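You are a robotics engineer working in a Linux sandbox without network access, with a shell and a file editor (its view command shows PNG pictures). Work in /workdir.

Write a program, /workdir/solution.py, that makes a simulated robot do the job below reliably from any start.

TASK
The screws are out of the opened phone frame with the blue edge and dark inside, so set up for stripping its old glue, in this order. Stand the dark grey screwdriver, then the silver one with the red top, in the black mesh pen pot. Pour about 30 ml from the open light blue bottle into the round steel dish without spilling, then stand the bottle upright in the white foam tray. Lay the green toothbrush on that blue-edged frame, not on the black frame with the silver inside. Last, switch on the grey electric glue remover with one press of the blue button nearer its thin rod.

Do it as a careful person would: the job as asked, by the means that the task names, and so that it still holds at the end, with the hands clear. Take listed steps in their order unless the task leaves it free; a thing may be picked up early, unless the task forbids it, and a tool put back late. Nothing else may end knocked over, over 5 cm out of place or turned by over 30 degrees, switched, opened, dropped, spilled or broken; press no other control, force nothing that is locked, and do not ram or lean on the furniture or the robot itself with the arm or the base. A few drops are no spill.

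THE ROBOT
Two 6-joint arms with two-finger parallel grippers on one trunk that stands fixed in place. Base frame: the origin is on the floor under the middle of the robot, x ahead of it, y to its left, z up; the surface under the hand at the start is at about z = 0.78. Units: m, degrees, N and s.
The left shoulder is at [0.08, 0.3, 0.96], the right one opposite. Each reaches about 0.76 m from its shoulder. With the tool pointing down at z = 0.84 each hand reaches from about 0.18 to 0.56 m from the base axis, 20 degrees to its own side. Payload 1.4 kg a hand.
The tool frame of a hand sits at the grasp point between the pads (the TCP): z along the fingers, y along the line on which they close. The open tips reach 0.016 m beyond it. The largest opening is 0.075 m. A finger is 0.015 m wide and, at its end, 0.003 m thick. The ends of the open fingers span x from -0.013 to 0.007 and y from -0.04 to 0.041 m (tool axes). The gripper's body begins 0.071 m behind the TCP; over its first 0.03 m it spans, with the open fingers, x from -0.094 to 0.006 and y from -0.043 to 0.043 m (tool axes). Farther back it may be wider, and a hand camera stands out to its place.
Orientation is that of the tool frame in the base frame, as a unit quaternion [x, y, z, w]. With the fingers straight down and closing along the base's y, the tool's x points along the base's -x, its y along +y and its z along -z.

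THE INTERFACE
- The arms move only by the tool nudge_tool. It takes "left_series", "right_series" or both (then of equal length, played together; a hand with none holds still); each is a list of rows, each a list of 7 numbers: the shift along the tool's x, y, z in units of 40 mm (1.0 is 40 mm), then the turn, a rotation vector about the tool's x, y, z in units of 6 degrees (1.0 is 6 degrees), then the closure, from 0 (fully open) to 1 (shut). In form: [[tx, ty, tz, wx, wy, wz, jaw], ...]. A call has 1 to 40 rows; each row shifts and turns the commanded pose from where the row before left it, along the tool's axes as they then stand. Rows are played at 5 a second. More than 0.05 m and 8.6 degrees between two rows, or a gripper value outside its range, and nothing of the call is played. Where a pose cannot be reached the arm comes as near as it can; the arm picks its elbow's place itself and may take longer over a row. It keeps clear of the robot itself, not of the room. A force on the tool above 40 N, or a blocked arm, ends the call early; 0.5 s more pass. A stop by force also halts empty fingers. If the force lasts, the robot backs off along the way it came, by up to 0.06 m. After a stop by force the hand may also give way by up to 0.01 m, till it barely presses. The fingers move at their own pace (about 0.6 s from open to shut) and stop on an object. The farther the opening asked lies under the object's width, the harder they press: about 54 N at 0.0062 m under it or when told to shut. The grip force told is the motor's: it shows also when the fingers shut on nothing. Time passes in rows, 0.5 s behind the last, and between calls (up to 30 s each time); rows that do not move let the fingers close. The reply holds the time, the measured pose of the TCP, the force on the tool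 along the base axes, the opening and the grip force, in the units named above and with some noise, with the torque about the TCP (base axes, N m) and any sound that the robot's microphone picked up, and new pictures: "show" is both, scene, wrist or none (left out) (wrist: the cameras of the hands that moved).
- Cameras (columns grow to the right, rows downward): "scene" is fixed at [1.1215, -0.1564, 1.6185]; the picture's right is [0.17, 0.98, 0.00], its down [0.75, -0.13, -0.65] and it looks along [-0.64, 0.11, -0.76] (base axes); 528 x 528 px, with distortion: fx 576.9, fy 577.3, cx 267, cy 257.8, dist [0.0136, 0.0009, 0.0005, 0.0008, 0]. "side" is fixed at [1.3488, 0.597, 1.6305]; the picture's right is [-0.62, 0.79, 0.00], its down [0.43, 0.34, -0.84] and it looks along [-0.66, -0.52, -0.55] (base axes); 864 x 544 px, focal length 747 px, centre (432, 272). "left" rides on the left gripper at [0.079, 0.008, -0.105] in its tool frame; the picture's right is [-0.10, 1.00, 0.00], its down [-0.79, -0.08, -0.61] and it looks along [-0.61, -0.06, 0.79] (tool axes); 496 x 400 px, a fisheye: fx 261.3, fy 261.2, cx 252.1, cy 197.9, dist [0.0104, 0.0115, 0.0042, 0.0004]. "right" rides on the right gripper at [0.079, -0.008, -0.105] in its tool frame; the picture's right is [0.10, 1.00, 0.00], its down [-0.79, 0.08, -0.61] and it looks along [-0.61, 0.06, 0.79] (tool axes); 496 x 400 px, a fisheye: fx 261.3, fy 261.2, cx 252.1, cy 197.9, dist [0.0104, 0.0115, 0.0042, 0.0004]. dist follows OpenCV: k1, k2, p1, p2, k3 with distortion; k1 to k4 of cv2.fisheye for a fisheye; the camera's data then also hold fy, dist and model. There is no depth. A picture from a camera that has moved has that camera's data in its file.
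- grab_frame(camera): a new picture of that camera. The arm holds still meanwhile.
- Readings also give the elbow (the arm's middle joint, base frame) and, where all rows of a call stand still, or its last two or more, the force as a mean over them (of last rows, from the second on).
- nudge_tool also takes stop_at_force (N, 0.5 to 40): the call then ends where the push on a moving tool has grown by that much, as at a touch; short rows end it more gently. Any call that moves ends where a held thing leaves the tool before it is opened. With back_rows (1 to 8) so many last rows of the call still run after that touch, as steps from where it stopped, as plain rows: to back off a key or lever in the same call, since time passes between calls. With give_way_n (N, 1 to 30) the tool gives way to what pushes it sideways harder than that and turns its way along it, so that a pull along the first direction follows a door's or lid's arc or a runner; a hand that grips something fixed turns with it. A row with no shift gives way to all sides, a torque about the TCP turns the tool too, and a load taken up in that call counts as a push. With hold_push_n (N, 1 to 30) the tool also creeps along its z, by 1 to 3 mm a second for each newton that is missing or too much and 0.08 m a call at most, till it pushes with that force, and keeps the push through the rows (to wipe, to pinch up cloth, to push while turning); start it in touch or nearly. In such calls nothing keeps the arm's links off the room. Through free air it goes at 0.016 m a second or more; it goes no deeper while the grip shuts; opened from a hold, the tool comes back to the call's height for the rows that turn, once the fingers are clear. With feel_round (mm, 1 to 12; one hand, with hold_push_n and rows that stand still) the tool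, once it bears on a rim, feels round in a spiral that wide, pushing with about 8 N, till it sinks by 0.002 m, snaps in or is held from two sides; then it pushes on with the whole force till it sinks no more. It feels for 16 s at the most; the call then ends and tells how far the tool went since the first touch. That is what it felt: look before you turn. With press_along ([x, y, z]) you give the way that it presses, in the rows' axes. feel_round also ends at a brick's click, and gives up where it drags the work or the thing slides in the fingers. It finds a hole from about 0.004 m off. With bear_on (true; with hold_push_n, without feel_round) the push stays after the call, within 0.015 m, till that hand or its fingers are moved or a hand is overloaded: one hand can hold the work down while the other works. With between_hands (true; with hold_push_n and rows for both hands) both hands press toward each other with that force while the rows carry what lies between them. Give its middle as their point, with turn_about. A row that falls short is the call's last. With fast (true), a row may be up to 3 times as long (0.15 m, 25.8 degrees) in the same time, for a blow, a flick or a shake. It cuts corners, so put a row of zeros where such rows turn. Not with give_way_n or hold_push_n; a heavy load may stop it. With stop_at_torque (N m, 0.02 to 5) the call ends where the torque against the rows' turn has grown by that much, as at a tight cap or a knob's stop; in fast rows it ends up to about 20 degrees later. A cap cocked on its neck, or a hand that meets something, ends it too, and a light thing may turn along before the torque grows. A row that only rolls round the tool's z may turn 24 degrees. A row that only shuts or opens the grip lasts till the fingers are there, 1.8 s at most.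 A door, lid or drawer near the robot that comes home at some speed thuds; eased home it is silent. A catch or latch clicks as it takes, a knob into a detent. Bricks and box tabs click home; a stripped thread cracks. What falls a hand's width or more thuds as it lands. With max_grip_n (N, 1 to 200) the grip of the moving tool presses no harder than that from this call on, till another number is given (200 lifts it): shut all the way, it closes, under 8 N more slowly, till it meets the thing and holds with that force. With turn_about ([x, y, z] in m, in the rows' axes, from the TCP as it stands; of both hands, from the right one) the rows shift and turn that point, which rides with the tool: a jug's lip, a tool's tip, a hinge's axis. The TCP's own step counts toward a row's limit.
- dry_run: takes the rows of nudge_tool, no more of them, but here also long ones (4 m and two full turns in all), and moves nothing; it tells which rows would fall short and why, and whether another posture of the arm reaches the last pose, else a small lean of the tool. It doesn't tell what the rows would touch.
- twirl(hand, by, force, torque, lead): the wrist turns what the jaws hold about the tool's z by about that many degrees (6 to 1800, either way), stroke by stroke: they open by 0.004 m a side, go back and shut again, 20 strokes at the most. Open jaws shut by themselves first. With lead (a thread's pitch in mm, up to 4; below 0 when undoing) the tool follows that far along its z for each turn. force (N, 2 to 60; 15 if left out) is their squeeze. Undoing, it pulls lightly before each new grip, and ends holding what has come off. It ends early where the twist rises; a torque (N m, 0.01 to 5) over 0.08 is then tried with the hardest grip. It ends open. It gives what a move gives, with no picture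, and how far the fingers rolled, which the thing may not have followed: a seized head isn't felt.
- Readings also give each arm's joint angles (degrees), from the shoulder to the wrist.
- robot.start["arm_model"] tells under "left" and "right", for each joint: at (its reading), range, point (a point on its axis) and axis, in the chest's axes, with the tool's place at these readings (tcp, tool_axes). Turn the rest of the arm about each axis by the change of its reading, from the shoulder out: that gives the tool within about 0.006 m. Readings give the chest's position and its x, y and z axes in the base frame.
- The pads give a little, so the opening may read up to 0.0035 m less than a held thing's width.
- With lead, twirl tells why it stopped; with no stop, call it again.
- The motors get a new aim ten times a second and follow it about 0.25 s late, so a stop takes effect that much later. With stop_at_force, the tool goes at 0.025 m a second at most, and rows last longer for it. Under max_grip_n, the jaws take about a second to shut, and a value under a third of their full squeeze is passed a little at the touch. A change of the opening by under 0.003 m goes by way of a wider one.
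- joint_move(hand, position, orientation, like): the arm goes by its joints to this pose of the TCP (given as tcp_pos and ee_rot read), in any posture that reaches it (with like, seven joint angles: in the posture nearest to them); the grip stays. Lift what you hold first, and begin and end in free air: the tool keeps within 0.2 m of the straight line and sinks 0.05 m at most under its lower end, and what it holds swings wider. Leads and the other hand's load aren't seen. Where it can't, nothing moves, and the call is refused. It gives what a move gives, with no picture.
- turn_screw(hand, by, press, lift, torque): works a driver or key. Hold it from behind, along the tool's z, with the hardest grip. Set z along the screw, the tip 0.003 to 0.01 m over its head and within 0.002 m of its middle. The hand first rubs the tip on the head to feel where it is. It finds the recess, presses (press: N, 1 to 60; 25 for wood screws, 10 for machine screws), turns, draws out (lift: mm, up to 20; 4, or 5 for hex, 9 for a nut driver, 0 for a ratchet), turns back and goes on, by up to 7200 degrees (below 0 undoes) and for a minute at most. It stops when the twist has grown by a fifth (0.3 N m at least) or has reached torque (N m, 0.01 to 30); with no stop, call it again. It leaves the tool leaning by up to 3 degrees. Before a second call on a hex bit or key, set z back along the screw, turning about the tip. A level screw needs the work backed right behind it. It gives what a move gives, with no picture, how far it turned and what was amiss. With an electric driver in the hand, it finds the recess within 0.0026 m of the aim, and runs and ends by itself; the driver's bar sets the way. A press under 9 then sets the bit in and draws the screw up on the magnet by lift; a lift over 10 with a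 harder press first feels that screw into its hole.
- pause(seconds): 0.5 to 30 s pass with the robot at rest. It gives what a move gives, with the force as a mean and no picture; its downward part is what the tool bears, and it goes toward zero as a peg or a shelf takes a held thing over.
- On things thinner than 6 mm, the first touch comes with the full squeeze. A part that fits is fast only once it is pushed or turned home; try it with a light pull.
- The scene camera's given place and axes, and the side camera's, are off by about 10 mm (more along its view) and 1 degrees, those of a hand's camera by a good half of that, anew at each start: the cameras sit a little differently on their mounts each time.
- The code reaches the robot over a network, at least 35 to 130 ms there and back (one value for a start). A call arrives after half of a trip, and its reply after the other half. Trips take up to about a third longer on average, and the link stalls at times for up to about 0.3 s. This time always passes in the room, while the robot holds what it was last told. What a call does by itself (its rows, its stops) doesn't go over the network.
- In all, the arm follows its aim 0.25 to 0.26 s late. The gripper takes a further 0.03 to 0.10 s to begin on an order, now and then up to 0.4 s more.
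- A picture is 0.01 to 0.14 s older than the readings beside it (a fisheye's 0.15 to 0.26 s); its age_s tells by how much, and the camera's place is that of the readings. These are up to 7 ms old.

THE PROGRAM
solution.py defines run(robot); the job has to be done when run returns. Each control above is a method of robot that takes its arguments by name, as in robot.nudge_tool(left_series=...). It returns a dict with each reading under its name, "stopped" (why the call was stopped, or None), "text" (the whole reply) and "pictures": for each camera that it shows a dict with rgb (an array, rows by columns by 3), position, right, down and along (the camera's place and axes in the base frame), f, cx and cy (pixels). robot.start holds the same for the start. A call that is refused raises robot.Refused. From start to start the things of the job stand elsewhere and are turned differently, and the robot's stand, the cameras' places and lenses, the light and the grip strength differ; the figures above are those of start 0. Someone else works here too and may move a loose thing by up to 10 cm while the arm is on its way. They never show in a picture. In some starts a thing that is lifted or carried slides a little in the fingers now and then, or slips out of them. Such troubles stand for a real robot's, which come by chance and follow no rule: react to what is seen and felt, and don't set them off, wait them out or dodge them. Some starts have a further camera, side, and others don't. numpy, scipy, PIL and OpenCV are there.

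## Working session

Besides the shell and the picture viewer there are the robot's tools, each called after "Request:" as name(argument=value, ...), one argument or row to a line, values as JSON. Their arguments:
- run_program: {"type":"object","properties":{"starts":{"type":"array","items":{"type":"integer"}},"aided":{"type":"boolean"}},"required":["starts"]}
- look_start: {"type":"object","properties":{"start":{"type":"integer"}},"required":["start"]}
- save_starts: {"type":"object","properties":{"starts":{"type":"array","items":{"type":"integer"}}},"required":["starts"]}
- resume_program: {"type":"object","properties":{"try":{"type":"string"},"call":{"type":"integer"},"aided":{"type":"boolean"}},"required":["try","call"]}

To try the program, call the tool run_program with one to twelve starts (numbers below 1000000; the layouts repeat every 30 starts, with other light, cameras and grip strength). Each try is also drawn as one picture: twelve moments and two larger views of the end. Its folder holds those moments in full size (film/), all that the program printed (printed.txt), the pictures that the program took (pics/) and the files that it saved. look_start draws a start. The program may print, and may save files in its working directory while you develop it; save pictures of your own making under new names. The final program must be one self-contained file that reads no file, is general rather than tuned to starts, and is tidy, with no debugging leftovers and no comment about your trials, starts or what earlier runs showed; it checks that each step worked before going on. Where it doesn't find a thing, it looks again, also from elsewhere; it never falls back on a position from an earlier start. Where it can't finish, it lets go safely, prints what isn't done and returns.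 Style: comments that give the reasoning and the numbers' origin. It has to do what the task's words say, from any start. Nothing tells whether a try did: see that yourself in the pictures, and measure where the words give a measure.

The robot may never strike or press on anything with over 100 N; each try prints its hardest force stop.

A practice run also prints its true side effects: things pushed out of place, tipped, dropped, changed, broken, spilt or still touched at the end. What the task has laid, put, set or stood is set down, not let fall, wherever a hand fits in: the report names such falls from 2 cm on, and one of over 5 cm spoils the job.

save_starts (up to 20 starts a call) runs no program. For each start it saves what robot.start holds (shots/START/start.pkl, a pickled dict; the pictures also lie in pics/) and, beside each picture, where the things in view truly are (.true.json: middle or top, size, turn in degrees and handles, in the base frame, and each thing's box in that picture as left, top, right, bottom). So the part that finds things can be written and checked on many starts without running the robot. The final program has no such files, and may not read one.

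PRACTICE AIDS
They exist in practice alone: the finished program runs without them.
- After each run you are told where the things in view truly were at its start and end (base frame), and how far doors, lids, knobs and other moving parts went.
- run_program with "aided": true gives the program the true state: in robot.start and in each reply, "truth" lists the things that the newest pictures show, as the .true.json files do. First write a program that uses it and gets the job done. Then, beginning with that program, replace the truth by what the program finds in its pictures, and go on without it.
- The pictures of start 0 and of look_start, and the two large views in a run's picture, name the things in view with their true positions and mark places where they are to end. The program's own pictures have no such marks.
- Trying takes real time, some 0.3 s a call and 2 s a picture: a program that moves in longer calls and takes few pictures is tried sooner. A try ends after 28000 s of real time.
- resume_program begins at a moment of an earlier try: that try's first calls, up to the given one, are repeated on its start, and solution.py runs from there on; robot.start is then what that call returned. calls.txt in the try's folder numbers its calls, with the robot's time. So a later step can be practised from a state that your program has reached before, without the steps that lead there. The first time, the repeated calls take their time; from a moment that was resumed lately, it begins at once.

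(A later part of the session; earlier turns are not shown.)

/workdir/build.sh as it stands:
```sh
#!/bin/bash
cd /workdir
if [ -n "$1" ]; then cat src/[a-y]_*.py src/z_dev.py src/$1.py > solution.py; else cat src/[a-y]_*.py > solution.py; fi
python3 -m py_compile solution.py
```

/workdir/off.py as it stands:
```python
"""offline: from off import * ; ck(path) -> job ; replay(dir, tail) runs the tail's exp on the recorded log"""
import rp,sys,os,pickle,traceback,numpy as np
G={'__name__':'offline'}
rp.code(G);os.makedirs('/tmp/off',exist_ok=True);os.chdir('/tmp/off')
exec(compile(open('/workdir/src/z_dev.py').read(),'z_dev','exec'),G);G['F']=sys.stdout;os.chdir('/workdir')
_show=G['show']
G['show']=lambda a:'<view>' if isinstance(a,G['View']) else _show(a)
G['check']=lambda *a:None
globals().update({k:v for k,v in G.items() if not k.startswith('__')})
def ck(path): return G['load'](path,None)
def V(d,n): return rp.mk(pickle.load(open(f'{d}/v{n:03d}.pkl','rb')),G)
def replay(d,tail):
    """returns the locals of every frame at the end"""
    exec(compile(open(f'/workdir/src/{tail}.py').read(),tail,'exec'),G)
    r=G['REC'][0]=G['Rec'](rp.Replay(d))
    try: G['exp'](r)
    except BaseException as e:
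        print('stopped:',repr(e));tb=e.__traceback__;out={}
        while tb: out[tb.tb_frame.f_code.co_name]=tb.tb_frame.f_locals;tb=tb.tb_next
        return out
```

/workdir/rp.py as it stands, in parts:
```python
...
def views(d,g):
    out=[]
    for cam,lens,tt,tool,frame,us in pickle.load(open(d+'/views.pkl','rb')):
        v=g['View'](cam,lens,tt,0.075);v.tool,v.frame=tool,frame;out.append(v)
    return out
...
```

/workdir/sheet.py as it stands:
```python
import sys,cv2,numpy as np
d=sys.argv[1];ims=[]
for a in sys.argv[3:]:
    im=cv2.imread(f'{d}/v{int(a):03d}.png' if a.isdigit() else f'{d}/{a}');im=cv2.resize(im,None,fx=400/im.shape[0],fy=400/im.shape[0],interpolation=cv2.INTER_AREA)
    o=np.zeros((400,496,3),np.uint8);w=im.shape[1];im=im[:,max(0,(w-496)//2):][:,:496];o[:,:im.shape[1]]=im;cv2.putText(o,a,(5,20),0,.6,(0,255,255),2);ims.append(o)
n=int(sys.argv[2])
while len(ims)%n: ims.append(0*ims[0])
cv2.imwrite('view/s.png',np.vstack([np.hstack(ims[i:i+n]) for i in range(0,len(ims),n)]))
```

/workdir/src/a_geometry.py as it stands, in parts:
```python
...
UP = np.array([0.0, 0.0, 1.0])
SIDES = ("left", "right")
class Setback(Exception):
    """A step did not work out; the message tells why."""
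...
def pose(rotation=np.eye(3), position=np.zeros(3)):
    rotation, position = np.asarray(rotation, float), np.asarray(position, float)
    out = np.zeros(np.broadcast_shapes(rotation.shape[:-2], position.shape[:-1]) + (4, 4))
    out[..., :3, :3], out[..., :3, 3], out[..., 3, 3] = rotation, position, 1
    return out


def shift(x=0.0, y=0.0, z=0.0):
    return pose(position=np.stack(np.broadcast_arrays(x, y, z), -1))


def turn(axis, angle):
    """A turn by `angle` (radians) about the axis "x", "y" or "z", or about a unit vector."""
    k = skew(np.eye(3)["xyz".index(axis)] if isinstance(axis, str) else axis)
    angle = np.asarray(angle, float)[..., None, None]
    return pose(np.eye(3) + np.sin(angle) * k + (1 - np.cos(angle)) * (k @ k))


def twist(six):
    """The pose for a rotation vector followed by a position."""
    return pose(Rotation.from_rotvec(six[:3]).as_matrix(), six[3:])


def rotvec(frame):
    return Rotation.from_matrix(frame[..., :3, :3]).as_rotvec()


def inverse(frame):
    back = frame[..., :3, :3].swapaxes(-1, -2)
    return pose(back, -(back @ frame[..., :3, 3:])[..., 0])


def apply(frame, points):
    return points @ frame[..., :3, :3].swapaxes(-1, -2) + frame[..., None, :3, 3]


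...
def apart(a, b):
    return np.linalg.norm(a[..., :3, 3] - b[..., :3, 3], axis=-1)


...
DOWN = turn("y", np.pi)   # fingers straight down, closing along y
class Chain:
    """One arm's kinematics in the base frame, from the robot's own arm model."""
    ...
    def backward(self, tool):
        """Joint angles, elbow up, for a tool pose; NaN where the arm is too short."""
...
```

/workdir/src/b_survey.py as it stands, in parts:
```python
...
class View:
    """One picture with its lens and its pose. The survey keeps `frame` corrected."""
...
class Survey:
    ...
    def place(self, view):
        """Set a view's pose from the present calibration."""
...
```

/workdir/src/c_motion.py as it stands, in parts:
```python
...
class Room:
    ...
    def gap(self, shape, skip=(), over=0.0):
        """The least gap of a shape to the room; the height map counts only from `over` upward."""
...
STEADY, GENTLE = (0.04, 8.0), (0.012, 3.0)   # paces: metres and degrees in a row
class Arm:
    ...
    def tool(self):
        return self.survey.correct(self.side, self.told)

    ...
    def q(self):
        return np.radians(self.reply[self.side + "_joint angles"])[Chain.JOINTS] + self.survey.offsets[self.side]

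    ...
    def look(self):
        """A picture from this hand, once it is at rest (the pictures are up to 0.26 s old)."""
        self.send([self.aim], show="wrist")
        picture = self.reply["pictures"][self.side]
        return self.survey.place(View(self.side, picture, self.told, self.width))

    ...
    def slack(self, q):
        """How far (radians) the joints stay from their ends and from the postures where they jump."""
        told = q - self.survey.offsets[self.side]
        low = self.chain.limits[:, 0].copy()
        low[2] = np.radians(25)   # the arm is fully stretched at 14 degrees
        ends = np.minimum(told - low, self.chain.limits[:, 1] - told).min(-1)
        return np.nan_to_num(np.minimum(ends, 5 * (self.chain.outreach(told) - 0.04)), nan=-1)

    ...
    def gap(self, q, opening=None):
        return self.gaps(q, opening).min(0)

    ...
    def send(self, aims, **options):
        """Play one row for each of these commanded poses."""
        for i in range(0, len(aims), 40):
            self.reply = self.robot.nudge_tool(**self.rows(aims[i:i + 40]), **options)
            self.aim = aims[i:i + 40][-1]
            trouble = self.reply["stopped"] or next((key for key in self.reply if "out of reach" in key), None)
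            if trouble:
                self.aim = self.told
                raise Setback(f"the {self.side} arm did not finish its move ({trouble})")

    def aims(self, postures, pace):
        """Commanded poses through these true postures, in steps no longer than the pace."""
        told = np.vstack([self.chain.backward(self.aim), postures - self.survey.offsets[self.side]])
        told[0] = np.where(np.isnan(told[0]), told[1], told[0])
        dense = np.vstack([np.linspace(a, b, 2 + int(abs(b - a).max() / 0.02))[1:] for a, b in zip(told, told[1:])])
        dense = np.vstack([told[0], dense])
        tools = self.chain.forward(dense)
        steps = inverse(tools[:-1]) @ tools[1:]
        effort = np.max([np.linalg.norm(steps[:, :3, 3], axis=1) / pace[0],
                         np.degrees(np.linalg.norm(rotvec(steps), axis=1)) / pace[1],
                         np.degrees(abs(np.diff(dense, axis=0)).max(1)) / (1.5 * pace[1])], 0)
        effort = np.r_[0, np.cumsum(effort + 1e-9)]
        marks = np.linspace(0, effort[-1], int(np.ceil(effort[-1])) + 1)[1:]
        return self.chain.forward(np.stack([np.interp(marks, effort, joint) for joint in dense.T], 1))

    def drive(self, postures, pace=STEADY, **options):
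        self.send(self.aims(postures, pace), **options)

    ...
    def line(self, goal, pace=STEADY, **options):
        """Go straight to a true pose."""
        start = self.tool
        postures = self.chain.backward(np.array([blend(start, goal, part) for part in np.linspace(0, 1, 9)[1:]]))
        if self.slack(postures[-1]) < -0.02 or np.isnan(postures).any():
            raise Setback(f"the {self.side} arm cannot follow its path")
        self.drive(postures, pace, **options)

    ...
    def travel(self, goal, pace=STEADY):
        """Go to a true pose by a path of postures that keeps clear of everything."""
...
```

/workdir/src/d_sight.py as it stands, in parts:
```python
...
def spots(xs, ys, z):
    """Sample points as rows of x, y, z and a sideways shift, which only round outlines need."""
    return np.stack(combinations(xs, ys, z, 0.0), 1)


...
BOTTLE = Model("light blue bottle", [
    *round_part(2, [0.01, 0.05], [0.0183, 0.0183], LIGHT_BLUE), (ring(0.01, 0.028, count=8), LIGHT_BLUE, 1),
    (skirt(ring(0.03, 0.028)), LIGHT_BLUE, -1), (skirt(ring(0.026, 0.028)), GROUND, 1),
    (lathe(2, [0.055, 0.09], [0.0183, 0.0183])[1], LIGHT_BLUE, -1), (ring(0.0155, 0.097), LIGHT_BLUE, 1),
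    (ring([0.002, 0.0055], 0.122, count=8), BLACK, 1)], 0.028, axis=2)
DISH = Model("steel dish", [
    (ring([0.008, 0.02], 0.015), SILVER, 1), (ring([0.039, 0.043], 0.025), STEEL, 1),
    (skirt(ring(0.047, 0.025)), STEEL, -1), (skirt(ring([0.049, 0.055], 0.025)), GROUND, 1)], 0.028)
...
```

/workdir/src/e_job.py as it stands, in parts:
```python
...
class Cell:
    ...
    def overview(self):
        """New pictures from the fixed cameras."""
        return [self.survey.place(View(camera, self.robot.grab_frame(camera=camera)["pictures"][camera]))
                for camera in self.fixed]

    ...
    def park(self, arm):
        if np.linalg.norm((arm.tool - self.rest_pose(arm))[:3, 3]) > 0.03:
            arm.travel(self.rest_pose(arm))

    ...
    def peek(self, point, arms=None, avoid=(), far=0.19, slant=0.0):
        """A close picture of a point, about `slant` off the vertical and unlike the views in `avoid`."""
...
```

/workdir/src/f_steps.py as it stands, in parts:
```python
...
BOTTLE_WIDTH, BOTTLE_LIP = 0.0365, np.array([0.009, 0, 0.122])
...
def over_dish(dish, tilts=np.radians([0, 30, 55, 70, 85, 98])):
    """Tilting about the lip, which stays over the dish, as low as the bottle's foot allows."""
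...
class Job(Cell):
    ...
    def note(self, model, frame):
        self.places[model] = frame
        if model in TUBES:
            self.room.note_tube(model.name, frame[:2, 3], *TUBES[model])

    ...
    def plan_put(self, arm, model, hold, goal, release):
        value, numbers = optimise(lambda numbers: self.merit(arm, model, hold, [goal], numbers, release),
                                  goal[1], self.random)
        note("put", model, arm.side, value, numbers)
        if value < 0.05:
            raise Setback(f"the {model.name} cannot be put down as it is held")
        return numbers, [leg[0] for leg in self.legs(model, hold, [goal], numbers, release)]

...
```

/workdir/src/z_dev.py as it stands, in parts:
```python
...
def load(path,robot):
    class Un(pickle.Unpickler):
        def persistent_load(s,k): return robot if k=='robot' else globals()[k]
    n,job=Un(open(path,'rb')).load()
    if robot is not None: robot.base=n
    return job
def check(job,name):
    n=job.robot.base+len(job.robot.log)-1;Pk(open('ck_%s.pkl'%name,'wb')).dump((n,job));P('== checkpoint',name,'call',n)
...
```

```bash
cd /workdir && python3 sheet.py runs/017_start0 3 2 6 22 29 30 39 && python3 - <<'E'
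import pickle
L=pickle.load(open('/workdir/runs/017_start0/log.pkl','rb'))
for i in (52,54,55,56,57,58):
    n,k,r=L[i]; print(i+36,n,{a:(len(b) if isinstance(b,list) else b) for a,b in k.items()}); print(r['text'][:1200]); print()
E
```

```text
88 nudge_tool {'right_series': 3}
time: 196.4
left_tcp_pos: [0.5414, -0.0941, 0.9439]
left_ee_rot: [-0.53, 0.757, -0.379, 0.053]
left_ft_force: [-2.7, 1.4, 0.3]
left_ft_torque: [0.05, -0.05, -0.02]
left_grip_width: 0.075
left_grip_force: 0.0
left_joint angles: [32.8, 43.5, 0.0, 72.0, 20.4, 80.0, 106.9]
left_elbow: [0.2299, 0.1909, 1.152]
right_tcp_pos: [0.6623, -0.2263, 0.8544]
right_ee_rot: [0.759, -0.587, 0.273, -0.07]
right_ft_force: [-3.5, -1.4, 0.7]
right_ft_torque: [0.07, 0.04, 0.0]
right_grip_width: 0.0361
right_grip_force: 53.9
right_joint angles: [16.3, 61.7, 0.0, 51.0, 41.0, 110.2, -93.0]
right_elbow: [0.302, -0.2289, 1.0852]
right joints allow a turn about the tool's z of: [40.0, -20.0]
chest position: [-0.0, 0.0001, 0.9599]
chest axes: [[1.0, 0.0, 0.0], [0.0, 1.0, 0.0], [0.0, 0.0, 1.0]]

90 nudge_tool {'right_series': 3}
time: 199.2
left_tcp_pos: [0.5414, -0.0941, 0.9439]
left_ee_rot: [-0.53, 0.757, -0.379, 0.053]
left_ft_force: [-2.8, 2.1, -0.4]
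left_ft_torque: [0.03, -0.03, -0.01]
left_grip_width: 0.075
left_grip_force: 0.1
left_joint angles: [32.8, 43.5, 0.0, 72.0, 20.4, 79.9, 106.9]
left_elbow: [0.2299, 0.1909, 1.152]
right_tcp_pos: [0.6616, -0.2259, 0.8531]
right_ee_rot: [0.762, -0.581, 0.279, -0.059]
right_ft_force: [1.1, 0.7, 0.2]
right_ft_torque: [0.1, 0.12, 0.02]
right_grip_width: 0.0361
right_grip_force: 53.3
right_joint angles: [16.7, 62.1, 0.0, 50.9, 41.1, 111.4, -93.7]
right_elbow: [0.303, -0.2269, 1.084]
right joints allow a turn about the tool's z of: [40.0, -20.0]
chest position: [-0.0, 0.0001, 0.9599]
chest axes: [[1.0, 0.0, 0.0], [0.0, 1.0, 0.0], [0.0, 0.0, 1.0]]

91 nudge_tool {'left_series': 5, 'right_series': 5, 'show': 'wrist'}
time: 200.8
left_tcp_pos: [0.5414, -0.0942, 0.9439]
left_ee_rot: [-0.53, 0.757, -0.379, 0.053]
left_ft_force: [-3.6, 2.1, 0.0]
left_mean force: [-2.81, 1.98, 0.35]
left_ft_torque: [0.03, 0.01, -0.01]
left_grip_width: 0.075
left_grip_force: 0.1
left_joint angles: [32.8, 43.5, 0.0, 71.9, 20.4, 79.9, 106.9]
left_elbow: [0.2301, 0.1909, 1.1509]
right_tcp_pos: [0.6616, -0.226, 0.8528]
right_ee_rot: [0.762, -0.581, 0.279, -0.059]
right_ft_force: [-2.6, -0.8, -0.5]
right_mean force: [-2.49, -0.72, 0.14]
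right_ft_torque: [0.09, 0.07, -0.02]
right_grip_width: 0.0361
right_grip_force: 53.9
right_joint angles: [16.7, 62.1, 0.0, 50.9, 41.2, 111.4, -93.7]
right_elbow: [0.3031, -0.2269, 1.083]
left joints allow a turn about the tool's z of: [0.0, -10.0]
right joints allow a turn about the tool's z of: [40.0, -20.0]
chest position: [-0.0, 0.0001, 0.9599]
chest axes: [[1.0, 0.0, 0.0], [0.0, 1.0, 0.0], [0.0, 0.0, 1.0]]

92 nudge_tool {'right_series': 3}
time: 202.1
left_tcp_pos: [0.5414, -0.0942, 0.9439]
left_ee_rot: [-0.53, 0.757, -0.379, 0.053]
left_ft_force: [-2.0, 1.2, 0.2]
left_ft_torque: [0.06, -0.01, -0.06]
left_grip_width: 0.075
left_grip_force: 0.0
left_joint angles: [32.8, 43.5, 0.0, 71.9, 20.4, 79.9, 106.9]
left_elbow: [0.2301, 0.1909, 1.1509]
right_tcp_pos: [0.6616, -0.2259, 0.8527]
right_ee_rot: [0.763, -0.581, 0.279, -0.059]
right_ft_force: [-2.8, -0.9, 0.5]
right_ft_torque: [0.09, 0.06, -0.03]
right_grip_width: 0.0361
right_grip_force: 54.7
right_joint angles: [16.7, 62.1, 0.0, 50.9, 41.2, 111.4, -93.7]
right_elbow: [0.3031, -0.2269, 1.083]
right joints allow a turn about the tool's z of: [40.0, -20.0]
chest position: [-0.0, 0.0001, 0.9599]
chest axes: [[1.0, 0.0, 0.0], [0.0, 1.0, 0.0], [0.0, 0.0, 1.0]]

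93 nudge_tool {'left_series': 5, 'right_series': 5, 'show': 'wrist'}
time: 203.7
left_tcp_pos: [0.5415, -0.0942, 0.9439]
left_ee_rot: [-0.53, 0.757, -0.379, 0.053]
left_ft_force: [-2.3, 1.5, 0.0]
left_mean force: [-2.53, 1.65, 0.16]
left_ft_torque: [0.07, -0.02, 0.01]
left_grip_width: 0.075
left_grip_force: 0.1
left_joint angles: [32.8, 43.5, 0.0, 71.9, 20.4, 79.9, 106.9]
left_elbow: [0.2301, 0.1909, 1.1509]
right_tcp_pos: [0.6616, -0.2259, 0.8527]
right_ee_rot: [0.763, -0.581, 0.279, -0.059]
right_ft_force: [-2.4, -0.5, 0.2]
right_mean force: [-2.36, -0.85, 0.12]
right_ft_torque: [0.06, 0.05, 0.03]
right_grip_width: 0.0361
right_grip_force: 53.9
right_joint angles: [16.7, 62.1, 0.0, 50.9, 41.2, 111.4, -93.7]
right_elbow: [0.3031, -0.2269, 1.083]
left joints allow a turn about the tool's z of: [0.0, -10.0]
right joints allow a turn about the tool's z of: [40.0, -20.0]
chest position: [-0.0, 0.0001, 0.9599]
chest axes: [[1.0, 0.0, 0.0], [0.0, 1.0, 0.0], [0.0, 0.0, 1.0]]

94 nudge_tool {'right_series': 3}
time: 205.0
left_tcp_pos: [0.5415, -0.0945, 0.9439]
left_ee_rot: [-0.53, 0.757, -0.379, 0.053]
left_ft_force: [-2.5, 1.0, 0.6]
left_ft_torque: [0.03, -0.03, -0.04]
left_grip_width: 0.075
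left_grip_force: 0.1
left_joint angles: [32.8, 43.5, 0.0, 71.9, 20.4, 79.9, 106.9]
left_elbow: [0.2301, 0.1909, 1.1509]
right_tcp_pos: [0.6616, -0.2259, 0.8526]
right_ee_rot: [0.763, -0.581, 0.279, -0.059]
right_ft_force: [-2.0, -1.9, 0.3]
right_ft_torque: [0.09, 0.04, -0.02]
right_grip_width: 0.0361
right_grip_force: 54.2
right_joint angles: [16.7, 62.1, 0.0, 50.9, 41.2, 111.5, -93.7]
right_elbow: [0.3031, -0.2269, 1.083]
right joints allow a turn about the tool's z of: [40.0, -20.0]
chest position: [-0.0, 0.0001, 0.9599]
chest axes: [[1.0, 0.0, 0.0], [0.0, 1.0, 0.0], [0.0, 0.0, 1.0]]
```

View /workdir/view/s.png

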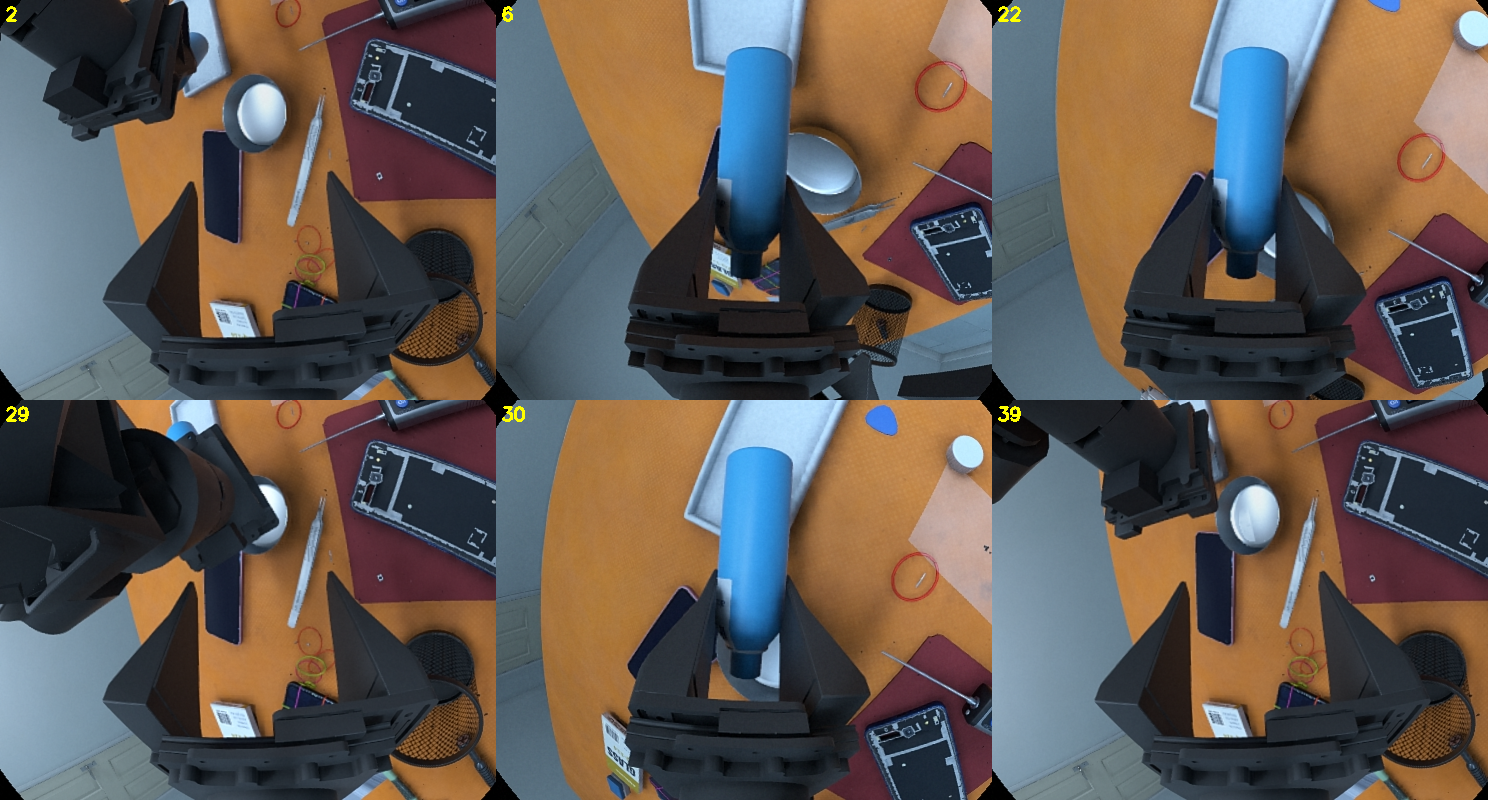

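```bash
cd /workdir && python3 - <<'E'
import pickle,numpy as np
from off import *
# how far does told trail the commanded pose at the end of ordinary calls?
for d in ('013_start0',):
    L=pickle.load(open(f'runs/{d}/log.pkl','rb'))
    aim={s:pose(Rotation.from_quat(L[0][2][s+'_ee_rot']).as_matrix(),L[0][2][s+'_tcp_pos']) for s in SIDES}
    out=[]
    for i,(n,k,r) in enumerate(L[1:],1):
        if n!='nudge_tool': continue
        for s in SIDES:
            if s+'_series' in k:
                for row in k[s+'_series']:
                    aim[s]=aim[s]@twist(np.r_[np.radians(6*np.array(row[3:6])),.04*np.array(row[:3])])
                t=pose(Rotation.from_quat(r[s+'_ee_rot']).as_matrix(),r[s+'_tcp_pos'])
                out.append((i,1000*apart(t,aim[s]),np.degrees(np.linalg.norm(rotvec(inverse(t)@aim[s])))))
    out=np.array(out);print(np.percentile(out[:,1:],[50,90,99,100],axis=0));print(out[np.argsort(-out[:,1])[:5]]);print(out[np.argsort(-out[:,2])[:5]])
print(L[0][2]['arm_model']['right']['range'])
E
```

```text
[[ 4.158  0.704]
 [ 8.927  1.103]
 [11.777  1.641]
 [13.015  2.179]]
[[ 58.     13.015   2.179]
 [184.     12.815   0.961]
 [156.     11.332   1.224]
 [154.     11.04    0.921]
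 [183.     10.859   0.953]]
[[ 58.     13.015   2.179]
 [ 57.     10.637   1.646]
 [ 59.     10.644   1.639]
 [126.      6.118   1.527]
 [127.      6.325   1.527]]
[[-148.0, 173.0], [-88.0, 118.0], [0.0, 0.0], [2.0, 175.0], [-88.0, 88.0], [2.0, 178.0], [-118.0, 118.0]]
```

```bash
cd /workdir && python3 - <<'E'
s=open('src/c_motion.py').read()
old=s[s.index("            trouble = self.reply[\"stopped\"] or next("):s.index("    def aims(self, postures, pace):")]
new='''            trouble = self.reply["stopped"] or next((key for key in self.reply if "out of reach" in key), None)
            # The soft joints trail by up to 13 mm and 2.2 degrees. More means that the robot has
            # held the arm back to keep it clear of itself, which it does without a word.
            if apart(self.told, self.aim) > 0.024 or np.linalg.norm(rotvec(inverse(self.told) @ self.aim)) > 0.065:
                trouble = trouble or "held back"
            if trouble:
                self.regain_aim()
                raise Setback(f"the {self.side} arm did not finish its move ({trouble})")

    def regain_aim(self):
        """After a stop the commanded pose is unknown; a move to where the hand is sets it anew."""
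        self.aim = self.told
        try:
            self.reply = self.robot.joint_move(
                hand=self.side, position=list(self.reply[self.side + "_tcp_pos"]),
                orientation=list(self.reply[self.side + "_ee_rot"]), like=list(self.reply[self.side + "_joint angles"]))
        except self.robot.Refused:
            pass

'''
s=s.replace(old,new);open('src/c_motion.py','w').write(s)
E
cat > src/z_pour.py <<'E'
def glance(j,arm,hold,point,avoid=(),slant=.6,far=.15):
    size,draw=30000,arm.random.uniform
    ray=turn("z",draw(-np.pi,np.pi,size))@turn("y",draw(0.3,1.0,size));away=far*draw(1,1.5,size)
    cam=inverse(j.survey.views[-1].tool)@j.survey.views[-1].frame if 0 else [inverse(v.tool)@v.frame for v in j.survey.views if v.camera==arm.side][0]
    eyes=pose(position=point)@ray@shift(z=away)@turn("z",draw(-np.pi,np.pi,size))@DOWN@turn("y",draw(.42,.65,size)*np.sign(draw(-1,1,size)))@turn("x",-draw(.1,.45,size))
    tools=eyes@inverse(cam);q=arm.chain.backward(tools)
    good=np.flatnonzero((arm.slack(q)>.08)&((tools@hold)[:,2,2]>np.cos(1.0)))
    good=good[arm.gap(q[good])>.025];note('glance options',len(good))
    cost=[abs(np.arccos(ray[k,2,2])-slant)+4*away[k]+.2*abs(q[k]-arm.q).max() for k in good]
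    return tools[good[np.argmin(cost)]]
def exp(robot):
    j=load('/workdir/runs/017_start0/ck_held.pkl',robot)
    dish=j.places[DISH];arm=j.arms['right'];hold=j.hold;o=arm.other
    tilts=np.radians([0,30,55,70,85,98,108])
    goal=over_dish(dish,tilts)
    numbers,_=j.plan_put(arm,BOTTLE,hold,goal,.06)
    at=lambda d: over_dish(dish,np.radians(np.atleast_1d(d)))[0](*numbers)@inverse(hold)
    aside=shift(z=.02)@arm.tool
    arm.line(at(0)[0],GENTLE);arm.drive(arm.chain.backward(at(np.arange(5,56,5))),GENTLE)
    P_=dish[:3,3]+.01*UP
    g=glance(j,arm,hold,P_);park=j.park;j.park=lambda a:None;spots=[]
    def inspect(tag):
        arm.line(g,(.02,4));v=arm.look();arm.line(at(55)[0],(.02,4))
        arm.drive(arm.chain.backward(at(np.arange(50,-1,-10))));arm.line(aside)
        vs=[]
        if not spots:
            vs.append(j.peek(P_,[o],far=.13,slant=.8));spots.append(o.aim);spots.append(o.tool)
        else:
            o.travel(spots[1]);o.send([spots[0]]);vs.append(o.look())
        note('inspect',tag,v,vs,j.overview());park(o)
        arm.line(at(0)[0]);arm.drive(arm.chain.backward(at(np.arange(5,56,5))))
    inspect(0)
    for d in (78,82,85,88,91,95,104):
        arm.drive(arm.chain.backward(at(np.linspace(55,70,4)[1:])),GENTLE)
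        arm.drive(arm.chain.backward(at(np.linspace(70,d,8)[1:])),(.006,1.5))
        for rows in (1,8,15):
            arm.send([arm.aim]*rows,show='both' if rows<10 else 'wrist');r=arm.reply
            vs=[j.survey.place(View('right',r['pictures']['right'],arm.told,arm.width))]+[View(c,r['pictures'][c]) for c in('scene','side') if c in r['pictures']]
            b=arm.tool@hold;T={t['name']:t for t in r['truth']}
            note('tilt',d,r['time'],np.degrees(np.arccos(b[2,2])),apply(b,BOTTLE_LIP[None]*UP)[0]-dish[:3,3],vs,arm.width,T['alcohol bottle']['tilt'],T['alcohol bottle']['foot_top_z'])
        arm.drive(arm.chain.backward(at(np.linspace(d,55,8)[1:])),GENTLE)
        inspect(d)
E
./build.sh z_pour
```

```text
(no output)
```

Request:
resume_program(
  try="017_start0",
  call=58,
  aided=true,
)

```text
start 0: the program ran to its end; ended at 163 s after 7 calls; force stops 0; side effects: alcohol is still touched; picture: runs/018_start0/film.png
truly, at the start (base frame, m): grey precision screwdriver middle [0.395, 0.164, 0.787], turned 125.0 degrees; pen pot middle [0.47, 0.026, 0.829], turned 82.0 degrees; silver precision screwdriver middle [0.486, 0.262, 0.786], turned -148.0 degrees; alcohol bottle middle [0.619, -0.291, 0.841], turned -57.0 degrees; steel screw dish middle [0.64, -0.17, 0.792], turned -90.0 degrees; foam screen tray top [0.72, -0.32, 0.784], turned -90.0 degrees; cleaning toothbrush middle [0.528, 0.168, 0.786], turned -56.0 degrees; blue phone frame middle [0.448, -0.13, 0.786], turned -123.0 degrees; glue remover power button middle [0.454, -0.221, 0.807], slid to -0.0 (shut 0.0, open 0.002); glue remover speed button middle [0.413, -0.223, 0.807], slid to -0.0 (shut 0.0, open 0.002); electric glue remover middle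 [0.421, -0.223, 0.794], turned 3.0 degrees; black phone frame middle [0.433, -0.394, 0.784], turned -90.0 degrees; screen glue tube middle [0.517, 0.316, 0.79], turned -138.0 degrees; phone middle [0.445, 0.41, 0.784], turned -82.0 degrees; peeled screen film middle [0.511, -0.313, 0.78], its own corners [[0.436, -0.267, 0.78], [0.428, -0.333, 0.78], [0.588, -0.365, 0.78], [0.591, -0.293, 0.781]], 100% lying open; silver screwdriver swivel top middle [0.544, 0.297, 0.789], turned to -0.0 degrees (shut 0.0, open 360.0)
truly, at the end (base frame, m): grey precision screwdriver middle [0.395, 0.164, 0.787], turned 125.0 degrees; pen pot middle [0.47, 0.026, 0.829], turned 82.0 degrees; silver precision screwdriver middle [0.486, 0.262, 0.786], turned -148.0 degrees; alcohol bottle middle [0.615, -0.291, 0.88], turned -56.0 degrees; steel screw dish middle [0.638, -0.125, 0.792], turned -88.0 degrees; foam screen tray top [0.72, -0.32, 0.784], turned -90.0 degrees; cleaning toothbrush middle [0.528, 0.168, 0.786], turned -56.0 degrees; blue phone frame middle [0.448, -0.13, 0.786], turned -123.0 degrees; red rubber band middle [0.573, -0.273, 0.781]; steel contact pin middle [0.568, -0.273, 0.781], turned -95.0 degrees; alcohol bottle cap middle [0.58, -0.37, 0.788], turned -90.0 degrees; opening pick middle [0.643, -0.369, 0.78], turned 60.0 degrees; glue remover rod middle [0.524, -0.217, 0.794], turned to 0.0 degrees (shut 0.0, open 360.0); peeled screen film middle [0.511, -0.313, 0.78], its own corners [[0.436, -0.267, 0.78], [0.428, -0.333, 0.78], [0.588, -0.365, 0.78], [0.591, -0.293, 0.781]], 100% lying open; foam screen tray middle [0.72, -0.32, 0.787], turned -90.0 degrees; opening pick middle [0.652, -0.409, 0.78], turned -70.0 degrees
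truly, parts that move: glue remover power button slides from 0 (shut) to 2 (open) mm: -0 at the start, -0 to -0 on the way, -0 at the end; glue remover speed button slides from 0 (shut) to 2 (open) mm: -0 at the start, -0 to -0 on the way, -0 at the end; silver screwdriver swivel top turns from 0 (shut) to 360 (open) degrees: -0 at the start, -0 to -0 on the way, -0 at the end; contact cleaner spray button slides from 0 (shut) to 2 (open) mm: -0 at the start, -0 to -0 on the way, -0 at the end; grey screwdriver swivel top turns from 0 (shut) to 360 (open) degrees: -0 at the start, -0 to -0 on the way, -0 at the end; tweezers spring leg turns from 0 (shut) to 3 (open) degrees: -0 at the start, -0 to -0 on the way, -0 at the end; glue remover rod turns from 0 (shut) to 360 (open) degrees: 0 at the start, 0 to 0 on the way, 0 at the end
EXC
```

```bash
cd /workdir && cat runs/018_start0/out.txt | cut -c1-260; tail -12 runs/018_start0/calls.txt | cut -c1-200; python3 sheet.py runs/018_start0 2 $(ls runs/018_start0/pics | grep png | tail -4 | sed 's#^#pics/#')
```

```text
  58    1 put light blue bottle right 0.7816 [-1.458  1.928 -0.26   0.076]
   [truth] alcohol bottle [0.615, -0.292, 0.863] -> [0.634, -0.158, 0.87] -30.0 2 call 59
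   [truth] steel screw dish [0.64, -0.17, 0.792] -> [0.637, -0.125, 0.792] -88.0 0 call 59
   [truth] alcohol bottle [0.634, -0.158, 0.87] -> [0.631, -0.103, 0.873] -28.0 54 call 60
  60    1 glance options 320
   [truth] alcohol bottle [0.631, -0.103, 0.873] -> [0.676, -0.182, 0.877] -62.0 51 call 61
   [truth] steel contact pin [0.568, -0.273, 0.781] -> [0.568, -0.1, 0.781] -94.0 1 call 62
   [truth] alcohol bottle [0.676, -0.182, 0.877] -> [0.63, -0.104, 0.87] -29.0 54 call 63
   [truth] alcohol bottle [0.63, -0.104, 0.87] -> [0.637, -0.155, 0.87] -30.0 2 call 64
   [truth] alcohol bottle [0.637, -0.155, 0.87] -> [0.615, -0.291, 0.88] -56.0 3 call 65
Traceback (most recent call last):
  File "solution.py", line 1531, in run
    try: exp(robot)
         ~~~^^^^^^^
  File "solution.py", line 1565, in exp
    inspect(0)
    ~~~~~~~^^^
  File "solution.py", line 1560, in inspect
    vs.append(j.peek(P_,[o],far=.13,slant=.8));spots.append(o.aim);spots.append(o.tool)
              ~~~~~~^^^^^^^^^^^^^^^^^^^^^^^^^
  File "solution.py", line 1155, in peek
    raise Setback("no hand can get a close view")
<run_path>.Setback: no hand can get a close view

54 140.3 s nudge_tool
55 141.1 s nudge_tool
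56 142.6 s nudge_tool
57 144.0 s nudge_tool
58 144.7 s nudge_tool
59 148.8 s nudge_tool
60 153.4 s nudge_tool
61 156.1 s nudge_tool
62 156.8 s nudge_tool
63 159.6 s nudge_tool
64 161.7 s nudge_tool
65 163.1 s nudge_tool
```

View /workdir/runs/018_start0/film.png

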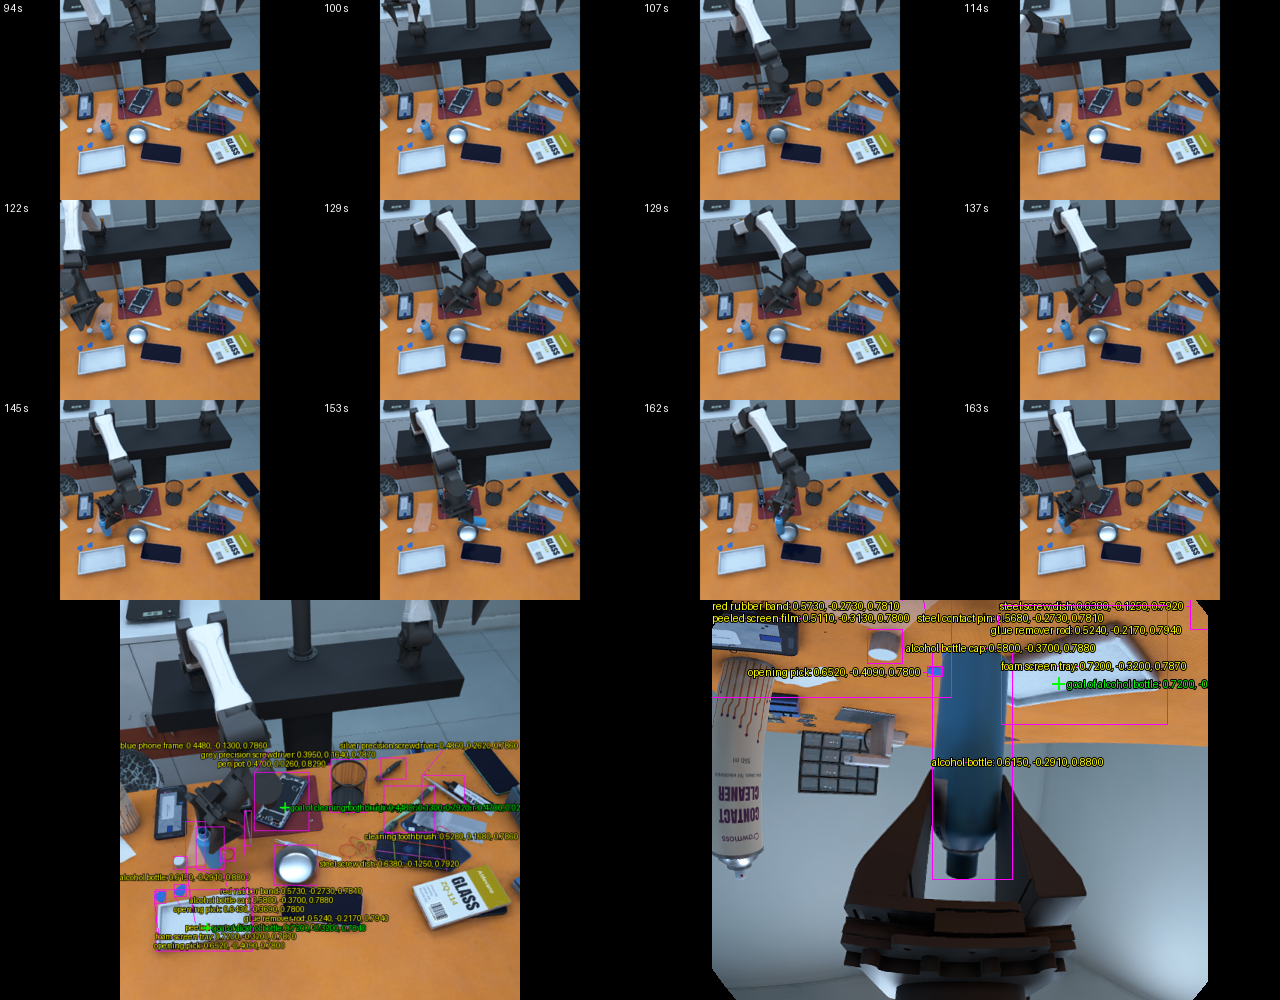

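View /workdir/view/s.png

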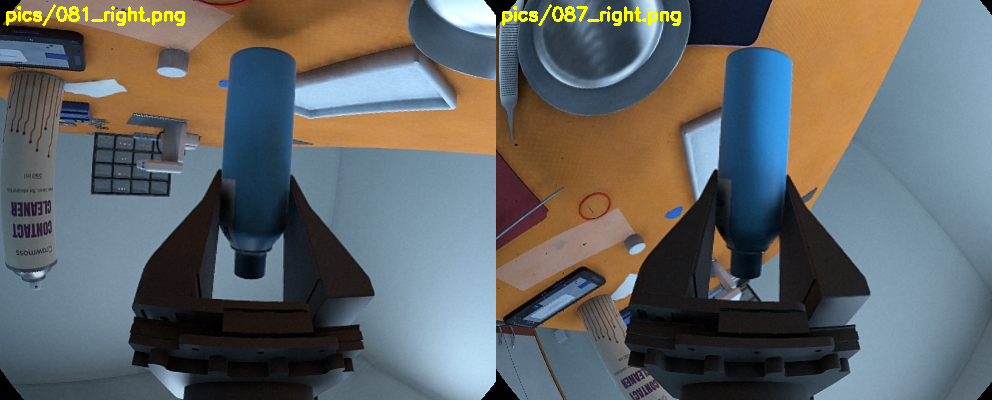

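```bash
cd /workdir && python3 - <<'E'
import pickle,numpy as np
from off import *
# joint-wise trailing against the direction of the last motion
rows=[]
for d in ('013_start0','012_start9','012_start23','012_start15'):
    try: L=pickle.load(open(f'runs/{d}/log.pkl','rb'))
    except Exception as e: print(e);continue
    ch={s:Chain(L[0][2],s) for s in SIDES}
    aim={s:pose(Rotation.from_quat(L[0][2][s+'_ee_rot']).as_matrix(),L[0][2][s+'_tcp_pos']) for s in SIDES}
    R={s:[] for s in SIDES}
    for i,(n,k,r) in enumerate(L[1:],1):
        if n!='nudge_tool': continue
        for s in SIDES:
            if s+'_series' in k:
                qs=[ch[s].backward(aim[s])]
                for row in k[s+'_series']:
                    aim[s]=aim[s]@twist(np.r_[np.radians(6*np.array(row[3:6])),.04*np.array(row[:3])]);qs.append(ch[s].backward(aim[s]))
                t=pose(Rotation.from_quat(r[s+'_ee_rot']).as_matrix(),r[s+'_tcp_pos'])
                if len(qs)>4: R[s].append((np.degrees(qs[-1]-qs[-4]),np.degrees(qs[-1]-ch[s].backward(t))))
    for s in SIDES:
        if len(R[s])<5: continue
        mv,e=np.array(R[s]).transpose(1,0,2)
        print(d,s,len(mv))
        for sg in (1,-1):
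            print('   ',sg,' '.join('%5.2f+-%.2f'%(np.median(e[sg*mv[:,j]>2,j]),np.std(e[sg*mv[:,j]>2,j])) if (sg*mv[:,j]>2).any() else '      -    ' for j in range(6)))
E
```

```text
013_start0 left 42
    1  0.39+-0.10  0.75+-0.41  0.38+-0.25  0.27+-0.24  0.48+-0.16  0.45+-0.20
    -1 -0.07+-0.38 -0.45+-0.31 -0.51+-0.81 -0.43+-0.48 -0.25+-0.23 -0.38+-0.20
013_start0 right 18
    1  0.31+-0.12  0.51+-0.73  0.23+-0.15  0.72+-0.52  0.52+-0.08  0.52+-0.17
    -1 -0.04+-0.35 -0.31+-0.22 -0.67+-0.97 -0.12+-0.19 -0.47+-0.33 -0.20+-0.20
012_start9 left 18
    1  0.16+-0.12  0.51+-0.13  0.66+-0.16  0.37+-0.24  0.28+-0.24  0.39+-0.24
    -1 -0.23+-0.20 -0.42+-0.39 -0.25+-0.30 -0.49+-0.20 -0.55+-0.15 -0.36+-0.13
012_start9 right 19
    1  0.20+-0.06  0.63+-0.25  0.62+-0.41  0.21+-0.45  0.52+-0.18  0.34+-0.15
    -1 -0.13+-0.14 -0.79+-0.28 -0.47+-0.72 -0.48+-0.33 -0.32+-0.17 -0.23+-0.21
012_start23 left 22
    1  0.12+-0.32  0.60+-0.37  0.18+-0.52  0.45+-0.51  0.30+-0.26  0.35+-0.35
    -1 -0.23+-0.41 -0.59+-0.30 -0.90+-0.39 -0.13+-0.26 -0.55+-0.20 -0.38+-0.21
012_start23 right 15
    1  0.05+-0.22  0.53+-0.24  0.27+-0.54  0.64+-0.39  0.56+-0.18  0.30+-0.26
    -1 -0.07+-0.31 -0.43+-0.32 -0.67+-0.57 -0.55+-0.31 -0.37+-0.08 -0.44+-0.34
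```

```bash
cd /workdir && cat > src/z_pour.py <<'E'
def glance(j,arm,hold,point,slant=.6,far=.15):
    size,draw=30000,arm.random.uniform
    ray=turn("z",draw(-np.pi,np.pi,size))@turn("y",draw(0.2,1.0,size));away=far*draw(1,1.5,size)
    cam=[inverse(v.tool)@v.frame for v in j.survey.views if v.camera==arm.side][0]
    eyes=pose(position=point)@ray@shift(z=away)@turn("z",draw(-np.pi,np.pi,size))@DOWN@turn("y",draw(.45,.6,size)*np.sign(draw(-1,1,size)))@turn("x",-draw(.2,.35,size))
    tools=eyes@inverse(cam);q=arm.chain.backward(tools)
    good=np.flatnonzero((arm.slack(q)>.08)&((tools@hold)[:,2,2]>np.cos(1.08)))
    good=good[arm.gap(q[good])>.035]
    cost=[3*abs(np.arccos(ray[k,2,2])-slant)+4*away[k]+.2*abs(q[k]-arm.q).max() for k in good]
    k=good[np.argmin(cost)];note('glance options',len(good),np.arccos(ray[k,2,2]),away[k],np.degrees(np.arccos((tools[k]@hold)[2,2])))
    return tools[k]
def exp(robot):
    j=load('/workdir/runs/017_start0/ck_held.pkl',robot)
    dish=j.places[DISH];arm=j.arms['right'];hold=j.hold;o=arm.other
    tilts=np.radians([0,30,55,70,85,98,108])
    goal=over_dish(dish,tilts)
    numbers,_=j.plan_put(arm,BOTTLE,hold,goal,.06)
    at=lambda d: shift(z=.025*np.clip((80-np.atleast_1d(d))/30,0,1))@over_dish(dish,np.radians(np.atleast_1d(d)))[0](*numbers)@inverse(hold)
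    arm.line(shift(z=.045)@arm.tool,GENTLE)
    arm.line(at(0)[0],GENTLE);arm.drive(arm.chain.backward(at(np.arange(5,56,5))),GENTLE)
    P_=dish[:3,3]+.01*UP
    gs=[glance(j,arm,hold,P_,s) for s in(.5,.85)]
    def inspect(tag):
        vs=[]
        for g in gs:
            arm.line(g,(.02,4));vs.append(arm.look());ov=j.overview() if g is gs[0] else ov
            arm.line(at(55)[0],(.02,4))
        note('inspect',tag,vs,ov)
    inspect(0);check(j,'ready')
    for d in (78,82,85,88,91,95,104):
        arm.drive(arm.chain.backward(at(np.linspace(55,70,4)[1:])),GENTLE)
        arm.drive(arm.chain.backward(at(np.linspace(70,d,8)[1:])),(.006,1.5))
        for rows in (1,8,15):
            arm.send([arm.aim]*rows,show='both' if rows<5 else 'wrist');r=arm.reply
            vs=[j.survey.place(View('right',r['pictures']['right'],arm.told,arm.width))]+[View(c,r['pictures'][c]) for c in('scene','side') if c in r['pictures']]
            b=arm.tool@hold;T={t['name']:t for t in r['truth']}
            note('tilt',d,r['time'],np.degrees(np.arccos(b[2,2])),apply(b,BOTTLE_LIP[None]*UP)[0]-dish[:3,3],vs,arm.width,T['alcohol bottle']['tilt'],T['alcohol bottle']['foot_top_z'])
        arm.drive(arm.chain.backward(at(np.linspace(d,55,8)[1:])),GENTLE)
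        inspect(d)
E
./build.sh z_pour
```

```text
(no output)
```

Request:
resume_program(
  try="017_start0",
  call=58,
  aided=true,
)

```text
start 0: the program ran to its end; ended at 332 s after 109 calls; force stops 0; side effects: alcohol tipped; alcohol is still touched; picture: runs/019_start0/film.png
truly, at the start (base frame, m): grey precision screwdriver middle [0.395, 0.164, 0.787], turned 125.0 degrees; pen pot middle [0.47, 0.026, 0.829], turned 82.0 degrees; silver precision screwdriver middle [0.486, 0.262, 0.786], turned -148.0 degrees; alcohol bottle middle [0.619, -0.291, 0.841], turned -57.0 degrees; steel screw dish middle [0.64, -0.17, 0.792], turned -90.0 degrees; foam screen tray top [0.72, -0.32, 0.784], turned -90.0 degrees; cleaning toothbrush middle [0.528, 0.168, 0.786], turned -56.0 degrees; blue phone frame middle [0.448, -0.13, 0.786], turned -123.0 degrees; glue remover power button middle [0.454, -0.221, 0.807], slid to -0.0 (shut 0.0, open 0.002); glue remover speed button middle [0.413, -0.223, 0.807], slid to -0.0 (shut 0.0, open 0.002); electric glue remover middle [0.421, -0.223, 0.794], turned 3.0 degrees; black phone frame middle [0.433, -0.394, 0.784], turned -90.0 degrees; screen glue tube middle [0.517, 0.316, 0.79], turned -138.0 degrees; phone middle [0.445, 0.41, 0.784], turned -82.0 degrees; peeled screen film middle [0.511, -0.313, 0.78], its own corners [[0.436, -0.267, 0.78], [0.428, -0.333, 0.78], [0.588, -0.365, 0.78], [0.591, -0.293, 0.781]], 100% lying open; silver screwdriver swivel top middle [0.544, 0.297, 0.789], turned to -0.0 degrees (shut 0.0, open 360.0)
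truly, at the end (base frame, m): grey precision screwdriver middle [0.395, 0.164, 0.787], turned 125.0 degrees; pen pot middle [0.47, 0.026, 0.829], turned 82.0 degrees; silver precision screwdriver middle [0.486, 0.262, 0.786], turned -148.0 degrees; alcohol bottle middle [0.629, -0.101, 0.882], turned -28.0 degrees; steel screw dish middle [0.64, -0.17, 0.792], turned -90.0 degrees; foam screen tray top [0.72, -0.32, 0.784], turned -90.0 degrees; cleaning toothbrush middle [0.528, 0.168, 0.786], turned -56.0 degrees; blue phone frame middle [0.448, -0.13, 0.786], turned -123.0 degrees; glue remover power button middle [0.454, -0.221, 0.807], slid to -0.0 (shut 0.0, open 0.002); tweezers spring leg middle [0.595, -0.097, 0.785], turned to -0.0 degrees (shut 0.0, open 3.0); steel tweezers middle [0.597, -0.093, 0.781], turned -119.0 degrees; steel contact pin middle [0.568, -0.1, 0.781], turned -94.0 degrees; phone middle [0.735, -0.085, 0.784], turned -18.0 degrees; orange rubber band middle [0.613, -0.005, 0.781]; earth clip middle [0.519, -0.071, 0.783], turned -70.0 degrees; orange rubber band middle [0.601, 0.022, 0.782]
truly, parts that move: glue remover power button slides from 0 (shut) to 2 (open) mm: -0 at the start, -0 to -0 on the way, -0 at the end; glue remover speed button slides from 0 (shut) to 2 (open) mm: -0 at the start, -0 to -0 on the way, -0 at the end; silver screwdriver swivel top turns from 0 (shut) to 360 (open) degrees: -0 at the start, -0 to -0 on the way, -0 at the end; glue remover rod turns from 0 (shut) to 360 (open) degrees: 0 at the start, 0 to 0 on the way, 0 at the end; tweezers spring leg turns from 0 (shut) to 3 (open) degrees: -0 at the start, -0 to -0 on the way, -0 at the end
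```

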